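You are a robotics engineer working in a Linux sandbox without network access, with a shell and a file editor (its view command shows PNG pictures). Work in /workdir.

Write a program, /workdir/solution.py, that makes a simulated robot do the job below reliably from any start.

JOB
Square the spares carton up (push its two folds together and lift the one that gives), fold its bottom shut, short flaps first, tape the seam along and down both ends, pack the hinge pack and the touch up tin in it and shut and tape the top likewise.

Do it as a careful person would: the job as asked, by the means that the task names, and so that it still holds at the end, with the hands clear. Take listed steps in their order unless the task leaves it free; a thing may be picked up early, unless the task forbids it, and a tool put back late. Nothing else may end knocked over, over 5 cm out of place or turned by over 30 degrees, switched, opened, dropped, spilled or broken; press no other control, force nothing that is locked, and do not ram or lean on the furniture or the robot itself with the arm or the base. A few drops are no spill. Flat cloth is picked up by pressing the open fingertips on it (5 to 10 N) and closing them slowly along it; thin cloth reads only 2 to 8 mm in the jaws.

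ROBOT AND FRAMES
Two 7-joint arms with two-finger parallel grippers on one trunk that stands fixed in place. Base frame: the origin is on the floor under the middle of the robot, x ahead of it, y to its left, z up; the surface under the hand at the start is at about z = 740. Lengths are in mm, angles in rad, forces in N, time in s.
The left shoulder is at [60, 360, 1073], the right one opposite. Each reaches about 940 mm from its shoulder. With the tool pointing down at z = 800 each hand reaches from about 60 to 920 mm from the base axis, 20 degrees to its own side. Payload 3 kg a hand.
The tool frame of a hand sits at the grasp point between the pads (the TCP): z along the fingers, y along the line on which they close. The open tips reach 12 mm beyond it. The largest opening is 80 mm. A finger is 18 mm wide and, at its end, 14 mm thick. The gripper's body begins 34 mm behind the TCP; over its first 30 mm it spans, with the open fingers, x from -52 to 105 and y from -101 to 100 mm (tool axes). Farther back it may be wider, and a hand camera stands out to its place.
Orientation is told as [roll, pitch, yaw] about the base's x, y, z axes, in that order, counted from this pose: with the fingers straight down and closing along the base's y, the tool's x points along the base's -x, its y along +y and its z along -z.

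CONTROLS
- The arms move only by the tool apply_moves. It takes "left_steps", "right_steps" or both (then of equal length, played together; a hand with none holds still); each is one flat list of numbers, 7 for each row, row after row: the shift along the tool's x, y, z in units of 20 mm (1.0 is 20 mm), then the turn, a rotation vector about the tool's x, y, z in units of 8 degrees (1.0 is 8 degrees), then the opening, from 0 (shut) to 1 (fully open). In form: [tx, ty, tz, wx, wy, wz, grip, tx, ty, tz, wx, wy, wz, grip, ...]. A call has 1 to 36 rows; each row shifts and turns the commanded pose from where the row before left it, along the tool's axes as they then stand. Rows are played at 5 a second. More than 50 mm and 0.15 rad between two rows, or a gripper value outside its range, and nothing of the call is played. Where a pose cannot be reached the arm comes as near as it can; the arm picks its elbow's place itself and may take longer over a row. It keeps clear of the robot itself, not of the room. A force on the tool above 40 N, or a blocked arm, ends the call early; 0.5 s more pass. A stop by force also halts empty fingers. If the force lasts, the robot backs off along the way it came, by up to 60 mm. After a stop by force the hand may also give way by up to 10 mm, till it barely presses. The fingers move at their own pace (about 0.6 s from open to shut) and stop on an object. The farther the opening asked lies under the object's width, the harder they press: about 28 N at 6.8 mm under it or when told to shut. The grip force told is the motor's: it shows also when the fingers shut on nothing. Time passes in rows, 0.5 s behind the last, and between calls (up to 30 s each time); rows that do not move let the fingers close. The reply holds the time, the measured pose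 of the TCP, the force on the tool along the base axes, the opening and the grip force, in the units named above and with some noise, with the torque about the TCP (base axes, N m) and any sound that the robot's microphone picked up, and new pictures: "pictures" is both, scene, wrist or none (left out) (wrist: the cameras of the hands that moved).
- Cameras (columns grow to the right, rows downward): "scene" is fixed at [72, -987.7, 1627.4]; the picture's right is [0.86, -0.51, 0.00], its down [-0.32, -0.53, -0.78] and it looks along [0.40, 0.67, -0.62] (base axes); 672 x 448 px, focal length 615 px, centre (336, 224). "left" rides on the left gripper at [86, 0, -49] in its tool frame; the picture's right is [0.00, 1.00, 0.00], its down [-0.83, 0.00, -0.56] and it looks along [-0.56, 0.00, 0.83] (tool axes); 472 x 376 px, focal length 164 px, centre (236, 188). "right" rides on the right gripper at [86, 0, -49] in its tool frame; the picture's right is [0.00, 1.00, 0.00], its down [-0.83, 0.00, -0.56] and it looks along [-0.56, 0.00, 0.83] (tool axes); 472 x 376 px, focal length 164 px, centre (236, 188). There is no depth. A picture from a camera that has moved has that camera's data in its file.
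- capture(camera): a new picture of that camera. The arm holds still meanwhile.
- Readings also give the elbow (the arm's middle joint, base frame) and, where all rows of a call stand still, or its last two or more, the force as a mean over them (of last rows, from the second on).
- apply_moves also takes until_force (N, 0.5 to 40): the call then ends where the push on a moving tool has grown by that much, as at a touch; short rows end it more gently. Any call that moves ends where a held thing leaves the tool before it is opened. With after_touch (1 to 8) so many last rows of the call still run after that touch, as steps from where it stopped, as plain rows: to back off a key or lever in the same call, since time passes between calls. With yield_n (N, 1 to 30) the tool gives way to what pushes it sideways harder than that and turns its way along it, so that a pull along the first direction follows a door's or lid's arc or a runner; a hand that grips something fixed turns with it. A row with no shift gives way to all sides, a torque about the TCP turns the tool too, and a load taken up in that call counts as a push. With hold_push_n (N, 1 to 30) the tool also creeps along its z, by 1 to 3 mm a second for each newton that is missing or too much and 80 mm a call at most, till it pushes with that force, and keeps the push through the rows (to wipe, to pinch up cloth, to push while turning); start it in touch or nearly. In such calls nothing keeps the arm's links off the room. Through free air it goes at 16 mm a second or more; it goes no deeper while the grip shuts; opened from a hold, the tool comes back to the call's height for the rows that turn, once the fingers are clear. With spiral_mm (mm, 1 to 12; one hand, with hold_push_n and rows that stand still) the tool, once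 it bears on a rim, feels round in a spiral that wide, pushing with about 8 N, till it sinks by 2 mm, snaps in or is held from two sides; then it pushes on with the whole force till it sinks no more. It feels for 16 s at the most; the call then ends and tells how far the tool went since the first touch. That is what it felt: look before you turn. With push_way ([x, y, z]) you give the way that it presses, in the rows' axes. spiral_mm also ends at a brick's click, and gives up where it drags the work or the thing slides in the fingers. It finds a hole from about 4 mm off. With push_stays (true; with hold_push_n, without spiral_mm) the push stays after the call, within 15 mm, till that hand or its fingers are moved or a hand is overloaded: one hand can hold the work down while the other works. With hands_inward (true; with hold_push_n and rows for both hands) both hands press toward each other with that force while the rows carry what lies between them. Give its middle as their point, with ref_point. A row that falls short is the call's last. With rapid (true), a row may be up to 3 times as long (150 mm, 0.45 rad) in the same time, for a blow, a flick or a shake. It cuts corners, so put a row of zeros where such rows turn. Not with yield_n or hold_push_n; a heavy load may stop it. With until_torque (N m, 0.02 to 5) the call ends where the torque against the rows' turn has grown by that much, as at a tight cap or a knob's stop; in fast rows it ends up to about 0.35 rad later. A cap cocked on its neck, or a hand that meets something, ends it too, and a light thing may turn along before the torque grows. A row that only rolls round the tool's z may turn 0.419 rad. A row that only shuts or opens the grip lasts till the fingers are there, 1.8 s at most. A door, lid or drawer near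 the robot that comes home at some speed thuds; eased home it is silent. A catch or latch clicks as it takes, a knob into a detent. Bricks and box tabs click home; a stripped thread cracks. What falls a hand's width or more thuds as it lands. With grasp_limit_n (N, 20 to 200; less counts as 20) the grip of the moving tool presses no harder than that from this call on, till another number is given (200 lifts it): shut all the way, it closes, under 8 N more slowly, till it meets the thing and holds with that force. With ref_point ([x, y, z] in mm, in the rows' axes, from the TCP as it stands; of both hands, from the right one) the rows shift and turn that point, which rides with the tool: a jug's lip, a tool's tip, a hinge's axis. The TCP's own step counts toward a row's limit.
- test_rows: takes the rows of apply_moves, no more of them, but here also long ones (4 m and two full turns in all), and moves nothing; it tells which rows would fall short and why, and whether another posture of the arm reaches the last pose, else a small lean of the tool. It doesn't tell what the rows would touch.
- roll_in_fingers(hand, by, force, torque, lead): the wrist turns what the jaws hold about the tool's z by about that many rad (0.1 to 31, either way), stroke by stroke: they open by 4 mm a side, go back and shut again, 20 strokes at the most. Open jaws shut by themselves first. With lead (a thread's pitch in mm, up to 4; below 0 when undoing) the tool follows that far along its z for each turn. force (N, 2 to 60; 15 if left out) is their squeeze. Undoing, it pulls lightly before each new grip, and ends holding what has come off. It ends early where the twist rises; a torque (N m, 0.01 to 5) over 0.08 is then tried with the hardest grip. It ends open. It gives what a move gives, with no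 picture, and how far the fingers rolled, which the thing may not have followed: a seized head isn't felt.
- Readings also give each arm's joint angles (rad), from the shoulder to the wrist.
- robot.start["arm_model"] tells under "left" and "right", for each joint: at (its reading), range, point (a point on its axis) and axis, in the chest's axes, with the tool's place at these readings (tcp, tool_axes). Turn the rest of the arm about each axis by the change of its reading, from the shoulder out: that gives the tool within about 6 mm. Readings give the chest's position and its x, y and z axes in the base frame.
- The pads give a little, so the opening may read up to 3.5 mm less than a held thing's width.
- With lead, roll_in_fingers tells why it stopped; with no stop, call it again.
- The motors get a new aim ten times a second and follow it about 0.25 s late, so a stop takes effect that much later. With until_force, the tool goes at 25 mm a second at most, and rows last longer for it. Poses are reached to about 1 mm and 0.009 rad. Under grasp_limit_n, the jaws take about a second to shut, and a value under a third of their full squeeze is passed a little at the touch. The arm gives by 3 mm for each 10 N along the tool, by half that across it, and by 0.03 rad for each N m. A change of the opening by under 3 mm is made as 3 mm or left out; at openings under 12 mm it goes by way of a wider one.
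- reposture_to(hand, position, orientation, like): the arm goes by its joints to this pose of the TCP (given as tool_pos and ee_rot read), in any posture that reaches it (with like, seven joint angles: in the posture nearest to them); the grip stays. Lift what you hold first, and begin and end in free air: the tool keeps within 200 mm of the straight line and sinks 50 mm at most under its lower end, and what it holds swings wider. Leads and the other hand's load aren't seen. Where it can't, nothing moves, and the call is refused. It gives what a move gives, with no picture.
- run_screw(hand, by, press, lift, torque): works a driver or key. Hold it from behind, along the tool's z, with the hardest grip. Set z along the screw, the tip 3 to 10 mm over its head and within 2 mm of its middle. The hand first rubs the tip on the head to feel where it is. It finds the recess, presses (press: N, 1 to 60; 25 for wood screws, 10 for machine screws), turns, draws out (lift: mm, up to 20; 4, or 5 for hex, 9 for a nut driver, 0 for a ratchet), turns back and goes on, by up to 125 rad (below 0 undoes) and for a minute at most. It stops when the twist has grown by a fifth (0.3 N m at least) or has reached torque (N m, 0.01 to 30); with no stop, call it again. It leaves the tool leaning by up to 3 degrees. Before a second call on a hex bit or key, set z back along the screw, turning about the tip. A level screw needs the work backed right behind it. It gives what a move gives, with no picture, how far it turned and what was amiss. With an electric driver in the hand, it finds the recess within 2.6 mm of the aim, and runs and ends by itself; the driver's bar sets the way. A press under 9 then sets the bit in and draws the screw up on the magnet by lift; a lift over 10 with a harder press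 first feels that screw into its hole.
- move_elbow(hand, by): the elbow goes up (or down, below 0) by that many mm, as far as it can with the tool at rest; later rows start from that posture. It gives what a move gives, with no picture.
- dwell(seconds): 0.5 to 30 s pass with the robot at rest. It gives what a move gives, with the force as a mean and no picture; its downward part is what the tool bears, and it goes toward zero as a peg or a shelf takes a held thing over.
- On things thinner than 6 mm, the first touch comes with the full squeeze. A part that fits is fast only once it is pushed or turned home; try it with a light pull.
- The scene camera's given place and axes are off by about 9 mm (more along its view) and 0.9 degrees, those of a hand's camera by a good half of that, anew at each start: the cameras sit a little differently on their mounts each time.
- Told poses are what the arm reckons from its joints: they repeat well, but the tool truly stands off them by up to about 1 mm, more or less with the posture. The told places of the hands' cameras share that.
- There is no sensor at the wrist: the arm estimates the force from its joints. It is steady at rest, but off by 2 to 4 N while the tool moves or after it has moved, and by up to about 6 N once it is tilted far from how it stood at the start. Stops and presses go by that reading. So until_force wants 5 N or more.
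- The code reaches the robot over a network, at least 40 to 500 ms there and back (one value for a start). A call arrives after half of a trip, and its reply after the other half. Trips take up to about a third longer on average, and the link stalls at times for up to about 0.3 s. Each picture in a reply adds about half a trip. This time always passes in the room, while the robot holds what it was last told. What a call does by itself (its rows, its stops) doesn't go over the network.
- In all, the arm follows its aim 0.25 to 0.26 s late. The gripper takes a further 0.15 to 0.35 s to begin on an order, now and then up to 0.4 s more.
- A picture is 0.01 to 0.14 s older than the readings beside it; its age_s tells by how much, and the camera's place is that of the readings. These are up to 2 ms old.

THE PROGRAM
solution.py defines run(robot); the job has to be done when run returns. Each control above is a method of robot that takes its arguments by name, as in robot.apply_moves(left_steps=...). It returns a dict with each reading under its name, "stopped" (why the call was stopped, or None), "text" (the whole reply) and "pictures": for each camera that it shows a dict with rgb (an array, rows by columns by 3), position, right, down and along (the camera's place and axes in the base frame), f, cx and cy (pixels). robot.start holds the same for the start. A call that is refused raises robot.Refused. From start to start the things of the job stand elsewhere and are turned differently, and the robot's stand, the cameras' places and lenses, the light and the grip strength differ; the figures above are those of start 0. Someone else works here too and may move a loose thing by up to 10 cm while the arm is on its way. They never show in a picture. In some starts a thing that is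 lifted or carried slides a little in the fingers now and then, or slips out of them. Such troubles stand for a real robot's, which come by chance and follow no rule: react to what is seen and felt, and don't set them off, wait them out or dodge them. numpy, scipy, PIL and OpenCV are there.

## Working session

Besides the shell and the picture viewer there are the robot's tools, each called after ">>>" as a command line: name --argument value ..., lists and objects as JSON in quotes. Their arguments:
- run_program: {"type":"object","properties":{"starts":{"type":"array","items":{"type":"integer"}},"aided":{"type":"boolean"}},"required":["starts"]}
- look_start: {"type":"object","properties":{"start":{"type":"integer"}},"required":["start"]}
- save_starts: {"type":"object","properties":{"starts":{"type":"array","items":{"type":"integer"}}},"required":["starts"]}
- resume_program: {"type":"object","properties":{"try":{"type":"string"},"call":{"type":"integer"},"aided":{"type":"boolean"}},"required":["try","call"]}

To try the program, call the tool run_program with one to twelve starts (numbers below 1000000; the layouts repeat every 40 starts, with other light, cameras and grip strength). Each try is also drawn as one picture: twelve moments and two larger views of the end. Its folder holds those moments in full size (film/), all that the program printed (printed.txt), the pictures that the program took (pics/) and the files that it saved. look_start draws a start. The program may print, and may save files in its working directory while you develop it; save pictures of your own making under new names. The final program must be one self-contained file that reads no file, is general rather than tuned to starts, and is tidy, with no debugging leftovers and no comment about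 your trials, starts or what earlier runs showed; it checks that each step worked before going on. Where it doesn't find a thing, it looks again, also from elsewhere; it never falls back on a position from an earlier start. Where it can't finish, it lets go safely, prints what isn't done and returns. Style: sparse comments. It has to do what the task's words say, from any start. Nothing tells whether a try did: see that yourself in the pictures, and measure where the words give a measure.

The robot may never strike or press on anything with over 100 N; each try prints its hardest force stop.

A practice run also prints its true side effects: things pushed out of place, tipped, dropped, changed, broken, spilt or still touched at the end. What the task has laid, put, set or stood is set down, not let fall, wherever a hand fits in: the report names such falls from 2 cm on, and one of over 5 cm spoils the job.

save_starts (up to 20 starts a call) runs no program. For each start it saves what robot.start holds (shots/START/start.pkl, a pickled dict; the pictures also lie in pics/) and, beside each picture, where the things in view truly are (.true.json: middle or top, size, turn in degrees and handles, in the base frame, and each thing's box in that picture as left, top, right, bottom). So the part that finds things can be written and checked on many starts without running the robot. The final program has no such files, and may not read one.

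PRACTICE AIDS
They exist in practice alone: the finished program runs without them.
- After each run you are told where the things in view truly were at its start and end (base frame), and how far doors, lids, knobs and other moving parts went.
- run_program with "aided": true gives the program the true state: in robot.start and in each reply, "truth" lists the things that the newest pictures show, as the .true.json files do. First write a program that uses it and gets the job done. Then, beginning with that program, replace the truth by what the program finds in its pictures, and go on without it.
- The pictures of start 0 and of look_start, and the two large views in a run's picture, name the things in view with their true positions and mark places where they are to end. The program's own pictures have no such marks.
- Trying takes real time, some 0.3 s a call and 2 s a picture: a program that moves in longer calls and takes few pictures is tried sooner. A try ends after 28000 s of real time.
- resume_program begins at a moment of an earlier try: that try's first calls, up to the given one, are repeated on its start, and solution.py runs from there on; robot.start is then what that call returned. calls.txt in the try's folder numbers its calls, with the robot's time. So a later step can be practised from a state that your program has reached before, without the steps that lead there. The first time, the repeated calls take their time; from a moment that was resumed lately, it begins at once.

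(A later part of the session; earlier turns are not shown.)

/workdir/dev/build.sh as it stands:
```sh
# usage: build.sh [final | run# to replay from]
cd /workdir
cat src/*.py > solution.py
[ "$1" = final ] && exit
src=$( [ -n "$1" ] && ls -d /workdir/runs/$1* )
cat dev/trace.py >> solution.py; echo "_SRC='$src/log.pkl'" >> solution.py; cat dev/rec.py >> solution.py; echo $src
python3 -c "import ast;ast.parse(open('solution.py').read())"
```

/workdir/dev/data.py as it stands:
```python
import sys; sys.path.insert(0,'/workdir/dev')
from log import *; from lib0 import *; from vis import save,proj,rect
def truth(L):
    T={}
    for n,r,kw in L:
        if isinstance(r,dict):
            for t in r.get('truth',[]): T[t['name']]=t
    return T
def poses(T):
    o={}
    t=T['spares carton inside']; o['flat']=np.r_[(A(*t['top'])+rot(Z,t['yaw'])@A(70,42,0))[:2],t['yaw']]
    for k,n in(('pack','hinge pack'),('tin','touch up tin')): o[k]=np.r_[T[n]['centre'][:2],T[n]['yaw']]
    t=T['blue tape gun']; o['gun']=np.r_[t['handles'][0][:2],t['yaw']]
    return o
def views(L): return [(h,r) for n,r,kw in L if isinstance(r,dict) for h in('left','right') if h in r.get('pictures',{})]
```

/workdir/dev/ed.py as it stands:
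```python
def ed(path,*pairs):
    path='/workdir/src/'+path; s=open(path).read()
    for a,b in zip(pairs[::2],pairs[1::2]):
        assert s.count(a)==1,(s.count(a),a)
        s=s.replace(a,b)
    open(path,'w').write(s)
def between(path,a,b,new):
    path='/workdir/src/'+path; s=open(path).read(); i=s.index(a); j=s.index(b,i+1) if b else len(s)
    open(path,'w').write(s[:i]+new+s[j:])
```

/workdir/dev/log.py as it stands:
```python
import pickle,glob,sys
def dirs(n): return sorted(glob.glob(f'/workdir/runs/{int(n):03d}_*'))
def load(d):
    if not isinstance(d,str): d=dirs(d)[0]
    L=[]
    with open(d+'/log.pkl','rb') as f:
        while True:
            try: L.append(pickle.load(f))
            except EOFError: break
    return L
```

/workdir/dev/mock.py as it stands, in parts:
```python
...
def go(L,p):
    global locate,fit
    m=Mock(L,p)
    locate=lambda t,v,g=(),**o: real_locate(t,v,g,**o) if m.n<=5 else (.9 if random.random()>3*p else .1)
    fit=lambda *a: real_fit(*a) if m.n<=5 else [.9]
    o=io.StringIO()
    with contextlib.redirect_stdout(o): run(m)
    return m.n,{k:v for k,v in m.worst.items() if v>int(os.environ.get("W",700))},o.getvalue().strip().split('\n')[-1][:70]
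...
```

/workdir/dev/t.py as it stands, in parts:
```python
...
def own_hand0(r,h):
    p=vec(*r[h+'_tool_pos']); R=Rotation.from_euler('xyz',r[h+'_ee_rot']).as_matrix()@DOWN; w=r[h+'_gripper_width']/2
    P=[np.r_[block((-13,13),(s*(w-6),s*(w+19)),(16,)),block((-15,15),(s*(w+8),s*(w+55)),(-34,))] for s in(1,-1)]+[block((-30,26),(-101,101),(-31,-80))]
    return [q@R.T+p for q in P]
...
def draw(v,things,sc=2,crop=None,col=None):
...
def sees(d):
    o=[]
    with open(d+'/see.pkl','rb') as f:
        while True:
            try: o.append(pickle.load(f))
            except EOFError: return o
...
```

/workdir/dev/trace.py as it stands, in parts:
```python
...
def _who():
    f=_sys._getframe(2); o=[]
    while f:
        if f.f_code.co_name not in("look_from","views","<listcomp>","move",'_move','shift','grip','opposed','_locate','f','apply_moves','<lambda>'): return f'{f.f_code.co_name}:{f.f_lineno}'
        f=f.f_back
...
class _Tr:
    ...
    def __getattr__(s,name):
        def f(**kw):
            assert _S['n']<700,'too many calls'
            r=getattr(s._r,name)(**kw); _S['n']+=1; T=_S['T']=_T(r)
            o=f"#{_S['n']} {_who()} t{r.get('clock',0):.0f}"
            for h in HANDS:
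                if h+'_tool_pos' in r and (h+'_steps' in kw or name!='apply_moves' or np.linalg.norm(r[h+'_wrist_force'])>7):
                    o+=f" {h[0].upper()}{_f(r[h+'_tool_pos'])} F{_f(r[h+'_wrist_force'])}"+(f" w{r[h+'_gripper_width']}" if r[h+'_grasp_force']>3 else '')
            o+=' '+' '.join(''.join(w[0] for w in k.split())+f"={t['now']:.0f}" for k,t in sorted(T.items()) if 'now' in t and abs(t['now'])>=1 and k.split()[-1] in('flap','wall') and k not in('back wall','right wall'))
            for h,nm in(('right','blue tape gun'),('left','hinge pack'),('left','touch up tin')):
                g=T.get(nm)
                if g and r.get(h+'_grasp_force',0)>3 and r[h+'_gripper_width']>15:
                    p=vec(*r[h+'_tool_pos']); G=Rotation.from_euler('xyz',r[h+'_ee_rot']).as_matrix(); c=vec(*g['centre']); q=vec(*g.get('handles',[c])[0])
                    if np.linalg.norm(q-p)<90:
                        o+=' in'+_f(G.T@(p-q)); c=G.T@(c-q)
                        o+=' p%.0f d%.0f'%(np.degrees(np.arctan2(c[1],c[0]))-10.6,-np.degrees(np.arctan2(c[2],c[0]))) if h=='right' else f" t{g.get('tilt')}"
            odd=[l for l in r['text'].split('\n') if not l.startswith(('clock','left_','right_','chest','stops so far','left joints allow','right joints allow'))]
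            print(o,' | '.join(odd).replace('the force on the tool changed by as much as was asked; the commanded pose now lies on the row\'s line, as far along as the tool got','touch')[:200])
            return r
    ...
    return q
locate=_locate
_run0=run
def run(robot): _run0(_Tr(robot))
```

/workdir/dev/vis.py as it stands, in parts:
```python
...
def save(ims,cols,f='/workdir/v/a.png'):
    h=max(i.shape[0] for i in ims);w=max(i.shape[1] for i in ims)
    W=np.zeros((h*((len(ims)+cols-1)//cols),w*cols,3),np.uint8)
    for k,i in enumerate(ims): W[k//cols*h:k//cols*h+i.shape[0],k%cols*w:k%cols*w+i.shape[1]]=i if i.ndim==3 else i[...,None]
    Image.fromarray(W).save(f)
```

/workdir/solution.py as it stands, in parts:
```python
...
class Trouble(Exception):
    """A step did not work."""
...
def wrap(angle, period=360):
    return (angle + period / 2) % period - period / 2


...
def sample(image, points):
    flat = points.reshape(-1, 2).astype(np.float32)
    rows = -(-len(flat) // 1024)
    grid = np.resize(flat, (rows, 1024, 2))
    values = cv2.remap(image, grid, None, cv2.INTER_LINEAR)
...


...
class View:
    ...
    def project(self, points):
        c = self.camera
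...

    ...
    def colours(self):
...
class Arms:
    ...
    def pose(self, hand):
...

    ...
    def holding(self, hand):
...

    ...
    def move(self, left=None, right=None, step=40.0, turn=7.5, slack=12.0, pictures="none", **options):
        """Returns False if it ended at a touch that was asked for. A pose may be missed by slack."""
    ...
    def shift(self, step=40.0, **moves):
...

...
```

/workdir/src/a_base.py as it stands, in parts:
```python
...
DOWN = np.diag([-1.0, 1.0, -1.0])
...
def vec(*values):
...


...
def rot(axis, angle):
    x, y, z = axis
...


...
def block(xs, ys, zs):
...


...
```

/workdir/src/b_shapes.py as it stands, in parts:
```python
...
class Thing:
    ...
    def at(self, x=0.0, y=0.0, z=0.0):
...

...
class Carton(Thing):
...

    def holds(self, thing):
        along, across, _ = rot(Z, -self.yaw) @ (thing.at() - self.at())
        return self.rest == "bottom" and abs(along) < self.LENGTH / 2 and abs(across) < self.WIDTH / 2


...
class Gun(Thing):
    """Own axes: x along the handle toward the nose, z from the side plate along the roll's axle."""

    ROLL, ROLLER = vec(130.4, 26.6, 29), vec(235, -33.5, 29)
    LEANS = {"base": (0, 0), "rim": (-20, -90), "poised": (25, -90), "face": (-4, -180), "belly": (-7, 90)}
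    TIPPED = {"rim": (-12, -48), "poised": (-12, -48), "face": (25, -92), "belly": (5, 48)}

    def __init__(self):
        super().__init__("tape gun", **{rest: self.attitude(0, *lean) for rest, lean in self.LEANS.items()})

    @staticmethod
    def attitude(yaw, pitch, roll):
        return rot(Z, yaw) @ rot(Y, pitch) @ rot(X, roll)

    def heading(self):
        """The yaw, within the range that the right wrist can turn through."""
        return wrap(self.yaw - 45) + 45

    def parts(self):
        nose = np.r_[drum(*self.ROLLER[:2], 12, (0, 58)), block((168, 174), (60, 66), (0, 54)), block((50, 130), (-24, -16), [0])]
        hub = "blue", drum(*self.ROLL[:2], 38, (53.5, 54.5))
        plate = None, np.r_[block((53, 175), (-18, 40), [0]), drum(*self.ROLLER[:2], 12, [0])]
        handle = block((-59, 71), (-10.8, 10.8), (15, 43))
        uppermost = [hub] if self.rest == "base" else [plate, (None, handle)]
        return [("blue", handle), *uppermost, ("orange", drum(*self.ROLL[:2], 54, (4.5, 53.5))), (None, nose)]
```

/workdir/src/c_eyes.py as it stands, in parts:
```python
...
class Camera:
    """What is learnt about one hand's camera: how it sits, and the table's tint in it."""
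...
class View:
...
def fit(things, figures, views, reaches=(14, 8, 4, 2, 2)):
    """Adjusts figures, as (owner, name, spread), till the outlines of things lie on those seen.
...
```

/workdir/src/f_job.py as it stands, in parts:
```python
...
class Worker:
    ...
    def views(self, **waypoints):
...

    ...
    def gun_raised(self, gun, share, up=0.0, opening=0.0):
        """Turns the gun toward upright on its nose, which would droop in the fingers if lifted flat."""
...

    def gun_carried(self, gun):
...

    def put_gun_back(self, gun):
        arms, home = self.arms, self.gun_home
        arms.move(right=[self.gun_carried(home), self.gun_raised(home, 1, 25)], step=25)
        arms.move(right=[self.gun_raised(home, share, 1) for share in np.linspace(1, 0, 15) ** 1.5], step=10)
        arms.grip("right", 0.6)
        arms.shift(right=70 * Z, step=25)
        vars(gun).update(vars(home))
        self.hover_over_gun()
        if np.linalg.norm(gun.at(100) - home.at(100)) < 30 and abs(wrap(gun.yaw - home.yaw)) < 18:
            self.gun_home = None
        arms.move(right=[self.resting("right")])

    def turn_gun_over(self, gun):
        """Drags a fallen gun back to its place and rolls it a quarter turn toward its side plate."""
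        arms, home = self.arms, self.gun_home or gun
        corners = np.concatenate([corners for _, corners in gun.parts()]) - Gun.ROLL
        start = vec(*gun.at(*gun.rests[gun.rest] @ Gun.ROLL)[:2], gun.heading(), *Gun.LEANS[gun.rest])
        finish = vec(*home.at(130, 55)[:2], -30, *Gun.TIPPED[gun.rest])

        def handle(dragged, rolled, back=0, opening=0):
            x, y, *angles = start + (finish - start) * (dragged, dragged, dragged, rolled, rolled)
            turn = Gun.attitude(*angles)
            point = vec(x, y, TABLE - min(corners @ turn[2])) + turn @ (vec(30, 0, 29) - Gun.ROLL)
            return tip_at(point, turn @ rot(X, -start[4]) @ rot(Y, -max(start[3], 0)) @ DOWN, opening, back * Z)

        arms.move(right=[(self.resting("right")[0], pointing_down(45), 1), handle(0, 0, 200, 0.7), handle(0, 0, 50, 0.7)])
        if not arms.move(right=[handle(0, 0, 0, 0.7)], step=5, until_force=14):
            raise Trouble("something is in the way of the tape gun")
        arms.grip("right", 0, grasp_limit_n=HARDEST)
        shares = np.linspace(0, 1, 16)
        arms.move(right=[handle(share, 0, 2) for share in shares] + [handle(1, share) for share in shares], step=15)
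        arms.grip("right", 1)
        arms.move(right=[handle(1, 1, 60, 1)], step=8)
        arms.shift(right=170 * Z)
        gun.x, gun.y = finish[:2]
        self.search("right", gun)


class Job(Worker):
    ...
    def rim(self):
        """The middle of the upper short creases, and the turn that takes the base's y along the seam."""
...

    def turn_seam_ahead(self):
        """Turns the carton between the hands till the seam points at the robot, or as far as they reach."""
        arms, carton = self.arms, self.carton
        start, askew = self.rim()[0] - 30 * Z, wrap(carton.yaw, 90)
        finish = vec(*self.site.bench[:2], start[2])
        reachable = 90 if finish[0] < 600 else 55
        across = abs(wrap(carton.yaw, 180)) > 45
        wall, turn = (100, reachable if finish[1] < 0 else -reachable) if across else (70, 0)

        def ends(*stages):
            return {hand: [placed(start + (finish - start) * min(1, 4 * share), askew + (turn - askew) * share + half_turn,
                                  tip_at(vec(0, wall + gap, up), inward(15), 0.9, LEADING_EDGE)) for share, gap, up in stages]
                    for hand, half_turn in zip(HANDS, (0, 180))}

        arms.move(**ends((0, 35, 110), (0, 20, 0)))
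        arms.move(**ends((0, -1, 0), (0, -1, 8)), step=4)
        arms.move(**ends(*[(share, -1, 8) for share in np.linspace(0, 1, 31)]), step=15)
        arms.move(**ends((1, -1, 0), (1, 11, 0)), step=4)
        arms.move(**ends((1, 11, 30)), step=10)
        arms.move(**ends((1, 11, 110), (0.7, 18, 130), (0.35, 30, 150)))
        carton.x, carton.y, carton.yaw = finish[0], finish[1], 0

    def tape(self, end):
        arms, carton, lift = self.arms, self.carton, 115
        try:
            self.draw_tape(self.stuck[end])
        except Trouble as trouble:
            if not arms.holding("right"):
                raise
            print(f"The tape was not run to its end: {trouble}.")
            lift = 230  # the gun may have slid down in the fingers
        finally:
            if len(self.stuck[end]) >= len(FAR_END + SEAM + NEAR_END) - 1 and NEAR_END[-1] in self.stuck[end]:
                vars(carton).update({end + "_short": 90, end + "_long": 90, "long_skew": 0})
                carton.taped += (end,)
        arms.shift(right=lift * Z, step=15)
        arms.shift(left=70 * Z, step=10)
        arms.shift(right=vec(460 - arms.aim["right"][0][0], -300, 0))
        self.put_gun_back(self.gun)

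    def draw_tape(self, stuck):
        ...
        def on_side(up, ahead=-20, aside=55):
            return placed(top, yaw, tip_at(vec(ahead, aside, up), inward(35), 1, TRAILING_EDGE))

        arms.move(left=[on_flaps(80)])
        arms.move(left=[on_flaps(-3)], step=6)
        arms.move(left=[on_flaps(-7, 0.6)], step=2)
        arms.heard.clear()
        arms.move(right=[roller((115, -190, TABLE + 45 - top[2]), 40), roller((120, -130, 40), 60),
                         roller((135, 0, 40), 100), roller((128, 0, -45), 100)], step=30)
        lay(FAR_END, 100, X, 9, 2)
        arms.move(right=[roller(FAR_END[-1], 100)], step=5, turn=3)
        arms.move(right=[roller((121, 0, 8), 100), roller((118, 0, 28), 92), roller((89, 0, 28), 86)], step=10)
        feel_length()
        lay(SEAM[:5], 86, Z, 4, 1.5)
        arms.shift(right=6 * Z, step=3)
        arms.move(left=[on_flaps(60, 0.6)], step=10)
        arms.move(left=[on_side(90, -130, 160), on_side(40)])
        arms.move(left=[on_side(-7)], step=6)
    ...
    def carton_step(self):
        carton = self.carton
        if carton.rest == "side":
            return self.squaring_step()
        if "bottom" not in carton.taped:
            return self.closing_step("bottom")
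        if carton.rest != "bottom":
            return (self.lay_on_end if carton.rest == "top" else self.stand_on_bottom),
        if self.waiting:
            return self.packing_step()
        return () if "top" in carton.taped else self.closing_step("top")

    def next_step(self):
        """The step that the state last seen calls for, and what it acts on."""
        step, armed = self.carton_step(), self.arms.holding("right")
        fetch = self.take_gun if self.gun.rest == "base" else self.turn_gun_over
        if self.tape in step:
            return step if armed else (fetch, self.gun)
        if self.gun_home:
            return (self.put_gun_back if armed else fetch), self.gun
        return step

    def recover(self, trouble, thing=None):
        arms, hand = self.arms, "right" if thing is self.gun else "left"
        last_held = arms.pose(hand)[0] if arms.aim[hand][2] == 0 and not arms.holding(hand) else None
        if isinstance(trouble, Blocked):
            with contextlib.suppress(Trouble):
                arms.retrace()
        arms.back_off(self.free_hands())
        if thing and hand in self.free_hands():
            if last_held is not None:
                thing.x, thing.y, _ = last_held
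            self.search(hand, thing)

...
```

View /workdir/v/a.png

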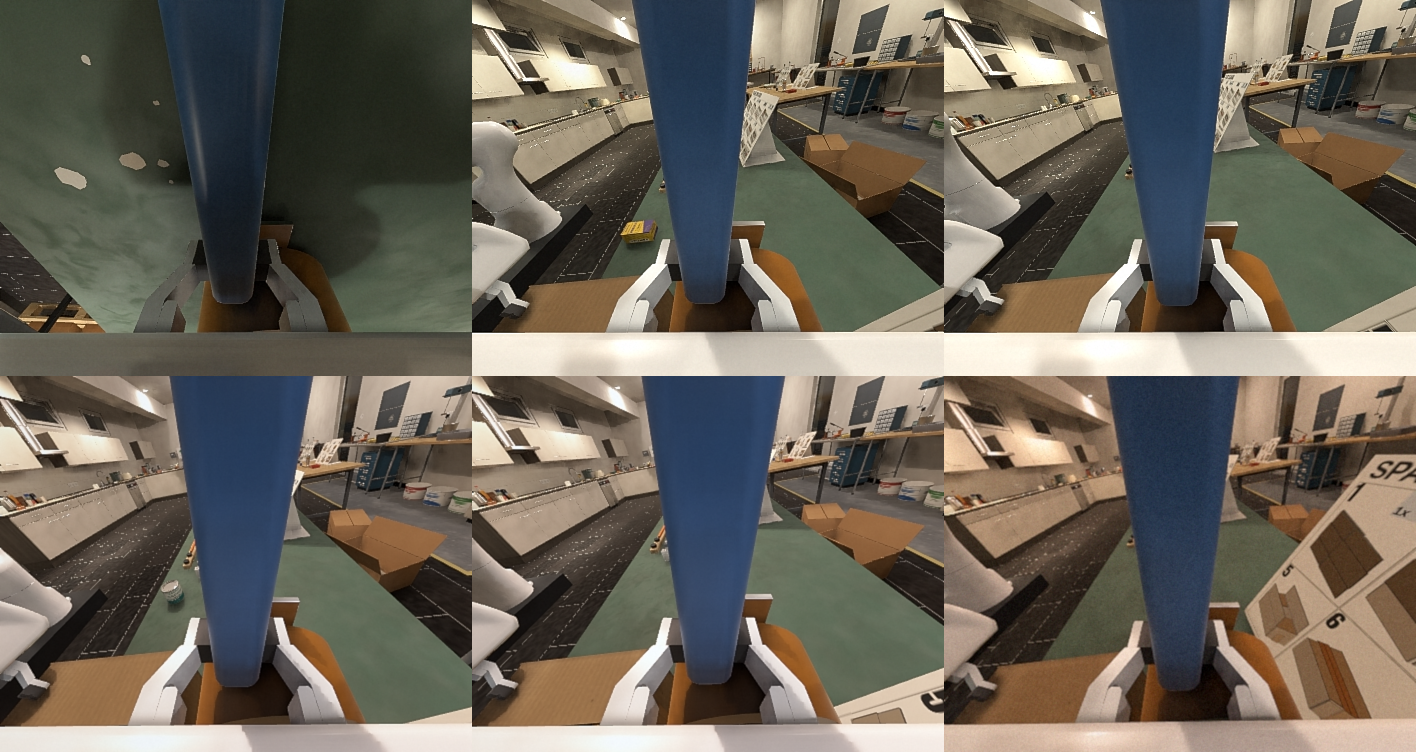

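```bash
cd /workdir && cat > dev/held.py <<'E'
exec(open('/workdir/dev/t.py').read())
import log
ch=float(sys.argv[1]) if len(sys.argv)>1 else 2
H=np.r_[block((-59,70),(-11,11),(15+ch,43-ch)),block((-59,70),(ch-11,11-ch),(15,43))]
class Hold(Thing):
    def __init__(s,pose):
        super().__init__('handle',[('blue',H)]); s.x,s.z,s.droop,s.pose=60.,28.,0.,pose
    def solids(s):
        p,a=s.pose
        return [('blue',p+(H-(s.x,0,s.z))@(a@DOWN@rot(Y,s.droop)).T)]
ims=[];E=[]
for d,ks in {'043_start40':[94,99,122],'044_start40':[150],'046_start58':[94,100,153],'046_start61':[89,95,127],'046_start76':[72,78,111],'047_start58':[241,274],'047_start61':[224,254],'048_start36':[74,79,114,231,260],'048_start40':[202],'052_start15':[89,239],'052_start4':[80]}.items():
    L=log.load('runs/'+d); S=[s for s in sees('runs/'+d) if len(s['cams'])==2]
    for k in ks:
        r=L[k][1]; c=Camera(); vars(c).update(S[-1]['cams'][1]); v=View(c,r['pictures']['right'],own_hand0(r,'right')[2:])
        p=vec(*r['right_tool_pos']); G=Rotation.from_euler('xyz',r['right_ee_rot']).as_matrix()
        g=[t for t in r['truth'] if 'gun' in t['name']][0]; q=vec(*g['handles'][0]); cc=G.T@(vec(*g['centre'])-q); dr=-np.degrees(np.arctan2(cc[2],cc[0])); t=rot(Y,-dr)@G.T@(p-q)
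        res=[]
        for x in (60,40,10,-20):
            h=Hold((p,G@DOWN)); h.x=x
            qq=fit([h],[(h,'x',30),(h,'z',10),(h,'droop',10)],[v],(30,14,8,4,2,2))[0]; res.append((qq,h))
        qq,h=max(res,key=lambda z:z[0]); e=vec(h.x-t[0],h.z-t[2]-29,h.droop-dr); E.append(e)
        print(d,k,vec(*[z[0] for z in res]),'true',vec(t[0],t[2]+29,dr).round(),'err',e.round(1))
        ims.append(draw(v,[h],1)[::-1,::-1])
print(np.median(E,0),np.std(E,0))
save(np.vstack([np.hstack(ims[i:i+3]) for i in (0,7)]))
E
python3 dev/held.py 2
```

```text
043_start40 94 [0.61 0.62 0.39 0.29] true [62. 30.  0.] err [-11.9   1.4  -0.4]
043_start40 99 [0.49 0.51 0.29 0.28] true [62. 30.  0.] err [-1.4 -2.2 -0.7]
043_start40 122 [0.12 0.03 0.1  0.28] true [58. 30.  0.] err [-109.1   -4.1   -2.4]
044_start40 150 [0.4  0.39 0.2  0.24] true [64. 28.  3.] err [-20.1   5.5  -4.4]
046_start58 94 [0.34 0.43 0.34 0.17] true [64. 28. -0.] err [-23.5   3.    0.1]
046_start58 100 [0.93 0.93 0.7  0.56] true [63. 27. -1.] err [-9.2  4.6  0.6]
046_start58 153 [0.04 0.04 0.08 0.29] true [63. 28.  0.] err [-119.9    2.7   -0.5]
046_start61 89 [0.19 0.38 0.24 0.18] true [63. 28. -0.] err [-23.1  -0.3  -0.1]
046_start61 95 [0.91 0.92 0.65 0.28] true [63. 28. -1.] err [-6.8  3.4  0.1]
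046_start61 127 [0.45 0.45 0.28 0.27] true [62. 28. -0.] err [-2.8  1.4 -0. ]
046_start76 72 [0.37 0.38 0.29 0.15] true [62. 28.  0.] err [-18.8   6.2  -1.1]
046_start76 78 [0.92 0.79 0.68 0.58] true [63. 27. -1.] err [-8.3  3.3 -0.1]
046_start76 111 [0.46 0.45 0.37 0.26] true [62. 27. -1.] err [-7.8  3.1 -3.2]
047_start58 241 [0.82 0.53 0.68 0.31] true [61. 28. -0.] err [-8.2  3.6  0.6]
047_start58 274 [0.8  0.8  0.66 0.39] true [59. 28. -0.] err [-5.3  2.7 -0.7]
047_start61 224 [0.74 0.72 0.6  0.31] true [63. 29. -1.] err [-5.9  3.4 -0.7]
047_start61 254 [0.5  0.5  0.35 0.37] true [63. 29. -0.] err [-6.7  3.1  1.1]
048_start36 74 [0.46 0.48 0.33 0.29] true [61. 28. -1.] err [-12.3   2.6  -0.3]
048_start36 79 [0.52 0.52 0.36 0.32] true [61. 28. -0.] err [-17.    4.   -0.9]
048_start36 114 [0.48 0.49 0.38 0.3 ] true [61. 28. -0.] err [-9.8  1.6 -0.5]
048_start36 231 [0.51 0.51 0.36 0.27] true [61. 27. -0.] err [-16.3   3.2  -0.5]
048_start36 260 [0.39 0.41 0.3  0.29] true [60. 28. -1.] err [-10.    1.6  -0.4]
048_start40 202 [0.45 0.46 0.26 0.18] true [44. 27.  3.] err [20.   2.4 -0.3]
052_start15 89 [0.46 0.46 0.22 0.2 ] true [58. 28.  0.] err [ 3.8 -1.4 -0.6]
052_start15 239 [0.46 0.46 0.27 0.27] true [57. 29. -0.] err [ 4.2 -1.  -0.5]
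052_start4 80 [0.51 0.51 0.36 0.23] true [60. 28. -0.] err [-11.5   3.8  -0.4]
[-9.46  2.84 -0.45] [29.62  2.31  1.13]Traceback (most recent call last):
  File "/workdir/dev/held.py", line 26, in <module>
    save(np.vstack([np.hstack(ims[i:i+3]) for i in (0,7)]))
    ~~~~^^^^^^^^^^^^^^^^^^^^^^^^^^^^^^^^^^^^^^^^^^^^^^^^^^^
TypeError: save() missing 1 required positional argument: 'cols'
```

```bash
cd /workdir && sed -i 's/^save.*/save([ims[i] for i in (0,1,2,3,4,5,8,9,12,13,36,37)],4)/; s/ims.append(draw(v,\[h\],1)\[::-1,::-1\])/ims+=[draw(v,[h],1,col=cl)[::-1,::-1][:,60:410] for cl in (None,"blue")]/' dev/held.py && python3 dev/held.py 2 | tail -1
```

```text
[-9.46  2.84 -0.45] [29.62  2.31  1.13]
```

View /workdir/v/a.png

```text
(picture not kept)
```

```bash
cd /workdir && cat dev/ed.py && sed -n 1,200p dev/mock.py
```

```text
def ed(path,*pairs):
    path='/workdir/src/'+path; s=open(path).read()
    for a,b in zip(pairs[::2],pairs[1::2]):
        assert s.count(a)==1,(s.count(a),a)
        s=s.replace(a,b)
    open(path,'w').write(s)
def between(path,a,b,new):
    path='/workdir/src/'+path; s=open(path).read(); i=s.index(a); j=s.index(b,i+1) if b else len(s)
    open(path,'w').write(s[:i]+new+s[j:])
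# smoke test: python3 dev/mock.py [run dirs glob] ; kinematic mock with injected stops
exec(open('/workdir/dev/t.py').read())
import random,io,os
real_locate=locate; real_fit=fit
class Mock:
    class Refused(Exception): pass
    def __init__(s,L,p):
        s.L=[r for n,r,kw in L]; s.start=s.L[0]; s.n=0; s.p=p; s.job=None; s.worst=collections.defaultdict(int)
        s.P={h:[vec(*s.start[h+'_tool_pos']),Rotation.from_euler('xyz',s.start[h+'_ee_rot']).as_matrix()@DOWN,1] for h in HANDS}; s.w={h:80 for h in HANDS}; s.f={h:0 for h in HANDS}
    def apply_moves(s,pictures='none',**kw):
        s.n+=1; f=sys._getframe(); names={}
        while f: names[f.f_code.co_name]=f; f=f.f_back
        hs=[h for h in HANDS if h+'_steps' in kw]; assert hs and len({len(kw[h+'_steps']) for h in hs})==1
        N=len(kw[hs[0]+'_steps'])//7; assert 1<=N<=36; stop=None
        if s.n>5 and random.random()<s.p:
            N=random.randint(1,N); stop=f'stopped in row {N} ({hs[0]} hand): '+random.choice(['the held thing left the tool','the force on the tool passed its limit'])
        for h in hs:
            for r in np.reshape(kw[h+'_steps'],(-1,7))[:N]:
                assert np.linalg.norm(r[:3])*20<=50 and np.radians(np.linalg.norm(r[3:6])*8)<=.15 and 0<=r[6]<=1,r
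                p,R,o=s.P[h]; s.P[h]=[p+R@r[:3]*20,R@Rotation.from_rotvec(r[3:6]*8,degrees=True).as_matrix(),r[6]]
                p,R,_=s.P[h]; w=p-210*R[:,2]-SHOULDERS[h]; a=w@R[:,2]; d=np.hypot(a,np.sqrt(max(0,w@w-a*a))-88)
                k=[n for n in names if hasattr(Job,n) or n=="run"][0]; s.worst[k]=max(s.worst[k],round(d))
                if r[6]>0: s.w[h],s.f[h]=80*r[6],0
                elif o>0: s.w[h],s.f[h]=(22 if h=='right' else names['pick'].f_locals['thing'].size()[0] if 'pick' in names else 3.4),20
        if stop and 'left the' in stop: s.f[hs[0]]=0
        if s.n<=5: return s.L[s.n]
        r=dict(stopped=stop,text='heard: rip, snap\n'+(stop or ''),pictures={h:s.L[1]['pictures'][h] for h in hs} if pictures!='none' else {})
        for h in HANDS:
            r.update({h+'_tool_pos':s.P[h][0],h+'_ee_rot':Rotation.from_matrix(s.P[h][1]@DOWN).as_euler('xyz'),h+'_gripper_width':s.w[h],h+'_grasp_force':s.f[h],h+'_wrist_force':[0,10*s.n*(h=='left'),0],h+'_joint angles':[0,0,random.random()*.7,0,0,0,0]})
        s.last=r; return r
    def reposture_to(s,**kw): return s.last
import warnings; warnings.simplefilter('ignore')
def go(L,p):
    global locate,fit
    m=Mock(L,p)
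    locate=lambda t,v,g=(),**o: real_locate(t,v,g,**o) if m.n<=5 else (.9 if random.random()>3*p else .1)
    fit=lambda *a: real_fit(*a) if m.n<=5 else [.9]
    o=io.StringIO()
    with contextlib.redirect_stdout(o): run(m)
    return m.n,{k:v for k,v in m.worst.items() if v>int(os.environ.get("W",700))},o.getvalue().strip().split('\n')[-1][:70]
D=[d for a in sys.argv[1:] or ['049_start15'] for d in sorted(glob.glob('/workdir/runs/'+a+'*'))]
for d in D: L=load(d)[:6]; print(d[-11:],*go(L,0))
for k in range(int(os.environ.get("N",4))): random.seed(k); print(*go(L,.02)[::2])
```

```bash
cd /workdir && python3 - <<'E'
exec(open('dev/ed.py').read())
ed('b_shapes.py','''    def holds(self, thing):
        along, across, _ = rot(Z, -self.yaw) @ (thing.at() - self.at())
        return self.rest == "bottom" and abs(along) < self.LENGTH / 2 and abs(across) < self.WIDTH / 2
''','''    def gap_to(self, point):
        along, across, _ = np.abs(rot(Z, -self.yaw) @ (point - self.at()))
        return np.hypot(max(0, along - self.LENGTH / 2), max(0, across - self.WIDTH / 2))

    def holds(self, thing):
        return self.rest == "bottom" and self.gap_to(thing.at()) == 0
''','''TIPPED = {"rim"''','''TIPPED = {"base": (0, 0), "rim"''')
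ed('f_job.py','''    def put_gun_back(self, gun):
        arms, home = self.arms, self.gun_home
        arms.move(right=[self.gun_carried(home), self.gun_raised(home, 1, 25)], step=25)
''','''    def gun_has_slid(self):
        """The handle's butt shows in the hand's camera only once the gun has slid far forward in the fingers."""
        view, = self.views(right=self.arms.aim["right"])
        point, axes = self.arms.pose("right")
        fan = np.array([[(back, aside * back, 13) for aside in np.linspace(-0.2, 0.2, 5)] for back in range(96)])
        blue = sample(view.colours["blue"], view.project(point + fan @ axes.T)).max(1) > 0.5
        butt = np.flatnonzero(blue).max(initial=0)
        if 10 < butt < 88:
            self.gun_grasp[0] = Gun.BUTT + butt
        return 10 < butt < 88

    def put_gun_back(self, gun):
        arms, home = self.arms, self.gun_home
        arms.move(right=[self.gun_carried(home)], step=25)
        self.gun_has_slid()
        arms.move(right=[self.gun_raised(home, 1, 25)], step=25)
''','''    def turn_gun_over(self, gun):
        """Drags a fallen gun back to its place and rolls it a quarter turn toward its side plate."""''','''    def gun_lies_ready(self):
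        gun, home = self.gun, self.gun_home or self.gun
        astray = np.linalg.norm(gun.at(*Gun.ROLL) - home.at(*Gun.ROLL))
        return gun.rest == "base" and astray < 90 and abs(wrap(gun.yaw - home.yaw)) < 75

    def retrieve_gun(self, gun):
        """Drags a fallen gun back to its place and rolls it up to a quarter turn toward its side plate."""''',
'(dragged, dragged, dragged, rolled, rolled)','(dragged, dragged, dragged ** 2, rolled, rolled)',
'''handle(0, 0, 200, 0.7), handle(0, 0, 50, 0.7)])
        if not arms.move(right=[handle(0, 0, 0, 0.7)], step=5, until_force=14):''','''handle(0, 0, 180, 0.7)])
        if not arms.move(right=[handle(0, 0, 0, 0.7)], step=5, until_force=14):''',
'''    def turn_seam_ahead(self):''','''    def turn_seam_ahead(self, aside=0):''',
'finish = vec(*self.site.bench[:2], start[2])','finish = vec(*self.site.bench[:2], start[2]) + aside * Y',
'''    def tape(self, end):
        arms, carton, lift = self.arms, self.carton, 115
''','''    def make_room(self):
        self.turn_seam_ahead(aside=120)

    def tape(self, end):
        arms, carton = self.arms, self.carton
''','''            lift = 230  # the gun may have slid down in the fingers
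''','','''        arms.shift(right=lift * Z, step=15)
''','''        self.gun_has_slid()
        point, axes = arms.pose("right")
        roller = point + axes @ DOWN @ (Gun.ROLLER - self.gun_grasp)
        arms.shift(right=(self.rim()[0][2] + 85 - roller[2]) * Z, step=15)
''','''                         roller((135, 0, 40), 100), roller((128, 0, -45), 100)], step=30)
''','''                         roller((135, 0, 40), 100)], step=30)
        if self.gun_has_slid():
            raise Trouble("the gun has slid in the fingers")
        arms.move(right=[roller((128, 0, -45), 100)], step=30)
''','''        if carton.rest != "bottom":
            return (self.lay_on_end if carton.rest == "top" else self.stand_on_bottom),
''','''        if carton.rest == "top":
            return (self.lay_on_end if abs(carton.y - self.site.bench[1]) < 60 else self.turn_seam_ahead),
        if carton.rest == "end":
            return self.stand_on_bottom,
''')
between('f_job.py','    def next_step(self):','    def recover(','''    def fetching_step(self):
        carton, gun = self.carton, self.gun
        if self.gun_lies_ready():
            return self.take_gun, gun
        crowded = carton.gap_to(gun.at(30)) < 135 and carton.y < self.site.bench[1] + 80
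        return (self.make_room,) if crowded else (self.retrieve_gun, gun)

    def next_step(self):
        """The step that the state last seen calls for, and what it acts on."""
        step, armed = self.carton_step(), self.arms.holding("right")
        if self.tape in step:
            return step if armed else self.fetching_step()
        if self.gun_home:
            return (self.put_gun_back, self.gun) if armed else self.fetching_step()
        return step

''')
ed('b_shapes.py','ROLL, ROLLER = vec(130.4, 26.6, 29), vec(235, -33.5, 29)','ROLL, ROLLER, BUTT = vec(130.4, 26.6, 29), vec(235, -33.5, 29), -59','block((-59, 71)','block((self.BUTT, 71)')
E
cat > dev/hook_drop.py <<'E'

# dev only: lets the gun go at random rows, and fakes one slide
import random as _rnd
_H=dict(left=None,plan=None)
_tr0=_Tr.__getattr__
def _ga(s,name):
    g=_tr0(s,name)
    def f(**kw):
        if name=='apply_moves' and _H['left'] is not None and 'right_steps' in kw and 'left_steps' not in kw and kw['right_steps'][6]==0:
            rows=np.reshape(kw['right_steps'],(-1,7)); moving=np.abs(rows[:,:6]).max()>.01
            if moving and _H['left']<len(rows):
                k=_H['left']+1; _H['left']=None; print('DROP',_who(),k,'of',len(rows))
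                kw['right_steps']=[float(v) for v in rows[:k].ravel()]+[0,0,0,0,0,0,.42]*5+[0,0,0,0,0,0,.75]*5+[0]*7*5
                r=dict(g(**kw)); r['stopped']=f'stopped in row {k} (right hand): the held thing left the tool'; r['text']+='\n'+r['stopped']
                return r
            if moving: _H['left']-=len(rows)
        return g(**kw)
    return f
_Tr.__getattr__=_ga
_ns0=Job.next_step
def _ns(self):
    p=_ns0(self)
    if _H['plan'] is None:
        _rnd.seed(int(self.gun.x*100)); _H['plan']={e:[_rnd.randint(6,24),_rnd.randint(24,50)] for e in (0,1)}
        for e in (0,1): _rnd.shuffle(_H['plan'][e])
        _H['plan'][_rnd.randint(0,1)].insert(0,'slide')
    if p:
        print('STEP',p[0].__name__,self.gun.rest,vec(self.gun.x,self.gun.y,self.gun.yaw))
        todo=_H['plan'].get(len(self.carton.taped))
        if p[0]==self.take_gun and todo:
            k=todo.pop(0)
            if k=='slide': _H['slide']=1
            else: _H['left']=k
    return p
Job.next_step=_ns
_hm0=Job.has_moved
def _hm(self,hand,thing,wp):
    r=_hm0(self,hand,thing,wp)
    if _H.get('slide') and thing is self.gun: self.gun_grasp[0]=_rnd.choice((-25,0,20)); print('SLIDE',self.gun_grasp)
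    return r
Job.has_moved=_hm
_sl0=Job.gun_has_slid
def _sl(self):
    _H['slide']=0; r=_sl0(self); print('   slid?',r,self.gun_grasp); return r
Job.gun_has_slid=_sl
class _Cn(collections.Counter):
    def __setitem__(s,k,v): dict.__setitem__(s,k,v-.6 if 'gun' in k[0][0].__name__ else v)
collections=type('c',(),{'Counter':_Cn})
E
python3 - <<'E'
exec(open('/workdir/dev/t.py').read())
import log
o=[]
for d,ks in {'043_start40':[94,99,122],'044_start40':[150],'046_start58':[94,100,153],'046_start61':[89,95,127],'046_start76':[72,78,111],'047_start58':[241,274],'047_start61':[224,254],'048_start36':[74,79,114,231,260],'048_start40':[202],'052_start15':[89,239],'052_start4':[80]}.items():
    L=log.load('runs/'+d); S=[s for s in sees('runs/'+d) if len(s['cams'])==2]
    for k in ks:
        r=L[k][1]; c=Camera(); vars(c).update(S[-1]['cams'][1]); view=View(c,r['pictures']['right'],[])
        point=vec(*r['right_tool_pos']); axes=Rotation.from_euler('xyz',r['right_ee_rot']).as_matrix()@DOWN
        fan = np.array([[(back, aside * back, 13) for aside in np.linspace(-0.2, 0.2, 5)] for back in range(110)])
        blue = sample(view.colours["blue"], view.project(point + fan @ axes.T)).max(1) > 0.5
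        o.append(int(np.flatnonzero(blue).max(initial=0)))
print(o)
E
N=2 python3 dev/mock.py | cut -c1-200
```

```text
[100, 101, 101, 101, 104, 105, 104, 99, 100, 99, 104, 105, 104, 105, 105, 99, 99, 97, 98, 98, 98, 98, 101, 104, 104, 103]
049_start15 289 {'views': 711, 'pick': 711, 'set_aside': 706, 'turn_seam_ahead': 712} The carton is packed, and shut and taped at both ends.
355 Stopped, as the step 'retrieve gun' does not work. Still to do: shut a
197 Stopped, as the step 'retrieve gun' does not work. Still to do: shut a
```

```bash
cd /workdir && sh dev/build.sh && cat dev/hook_drop.py >> solution.py && sed -i "s/_S\['n'\]<700/_S['n']<900/" solution.py && python3 - <<'E'
# smoke-test the hooked build against the mock
src=open('/workdir/dev/mock.py').read().split("D=[d for")[0]
exec(src)
exec(open('/workdir/dev/trace.py').read().replace("locate=_locate\n","")); exec(open('/workdir/dev/hook_drop.py').read().replace("{'Counter':_Cn}","{'Counter':_Cn,'defaultdict':collections.defaultdict}"))
L=load('/workdir/runs/049_start15')[:6]
print(go(L,0),_H)
E
```

```text
(290, {'views': 711, 'pick': 711, 'set_aside': 706, 'turn_seam_ahead': 712}, 'The carton is packed, and shut and taped at both ends.') {'left': None, 'plan': {0: [31, 15], 1: [43]}, 'slide': 0}
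```

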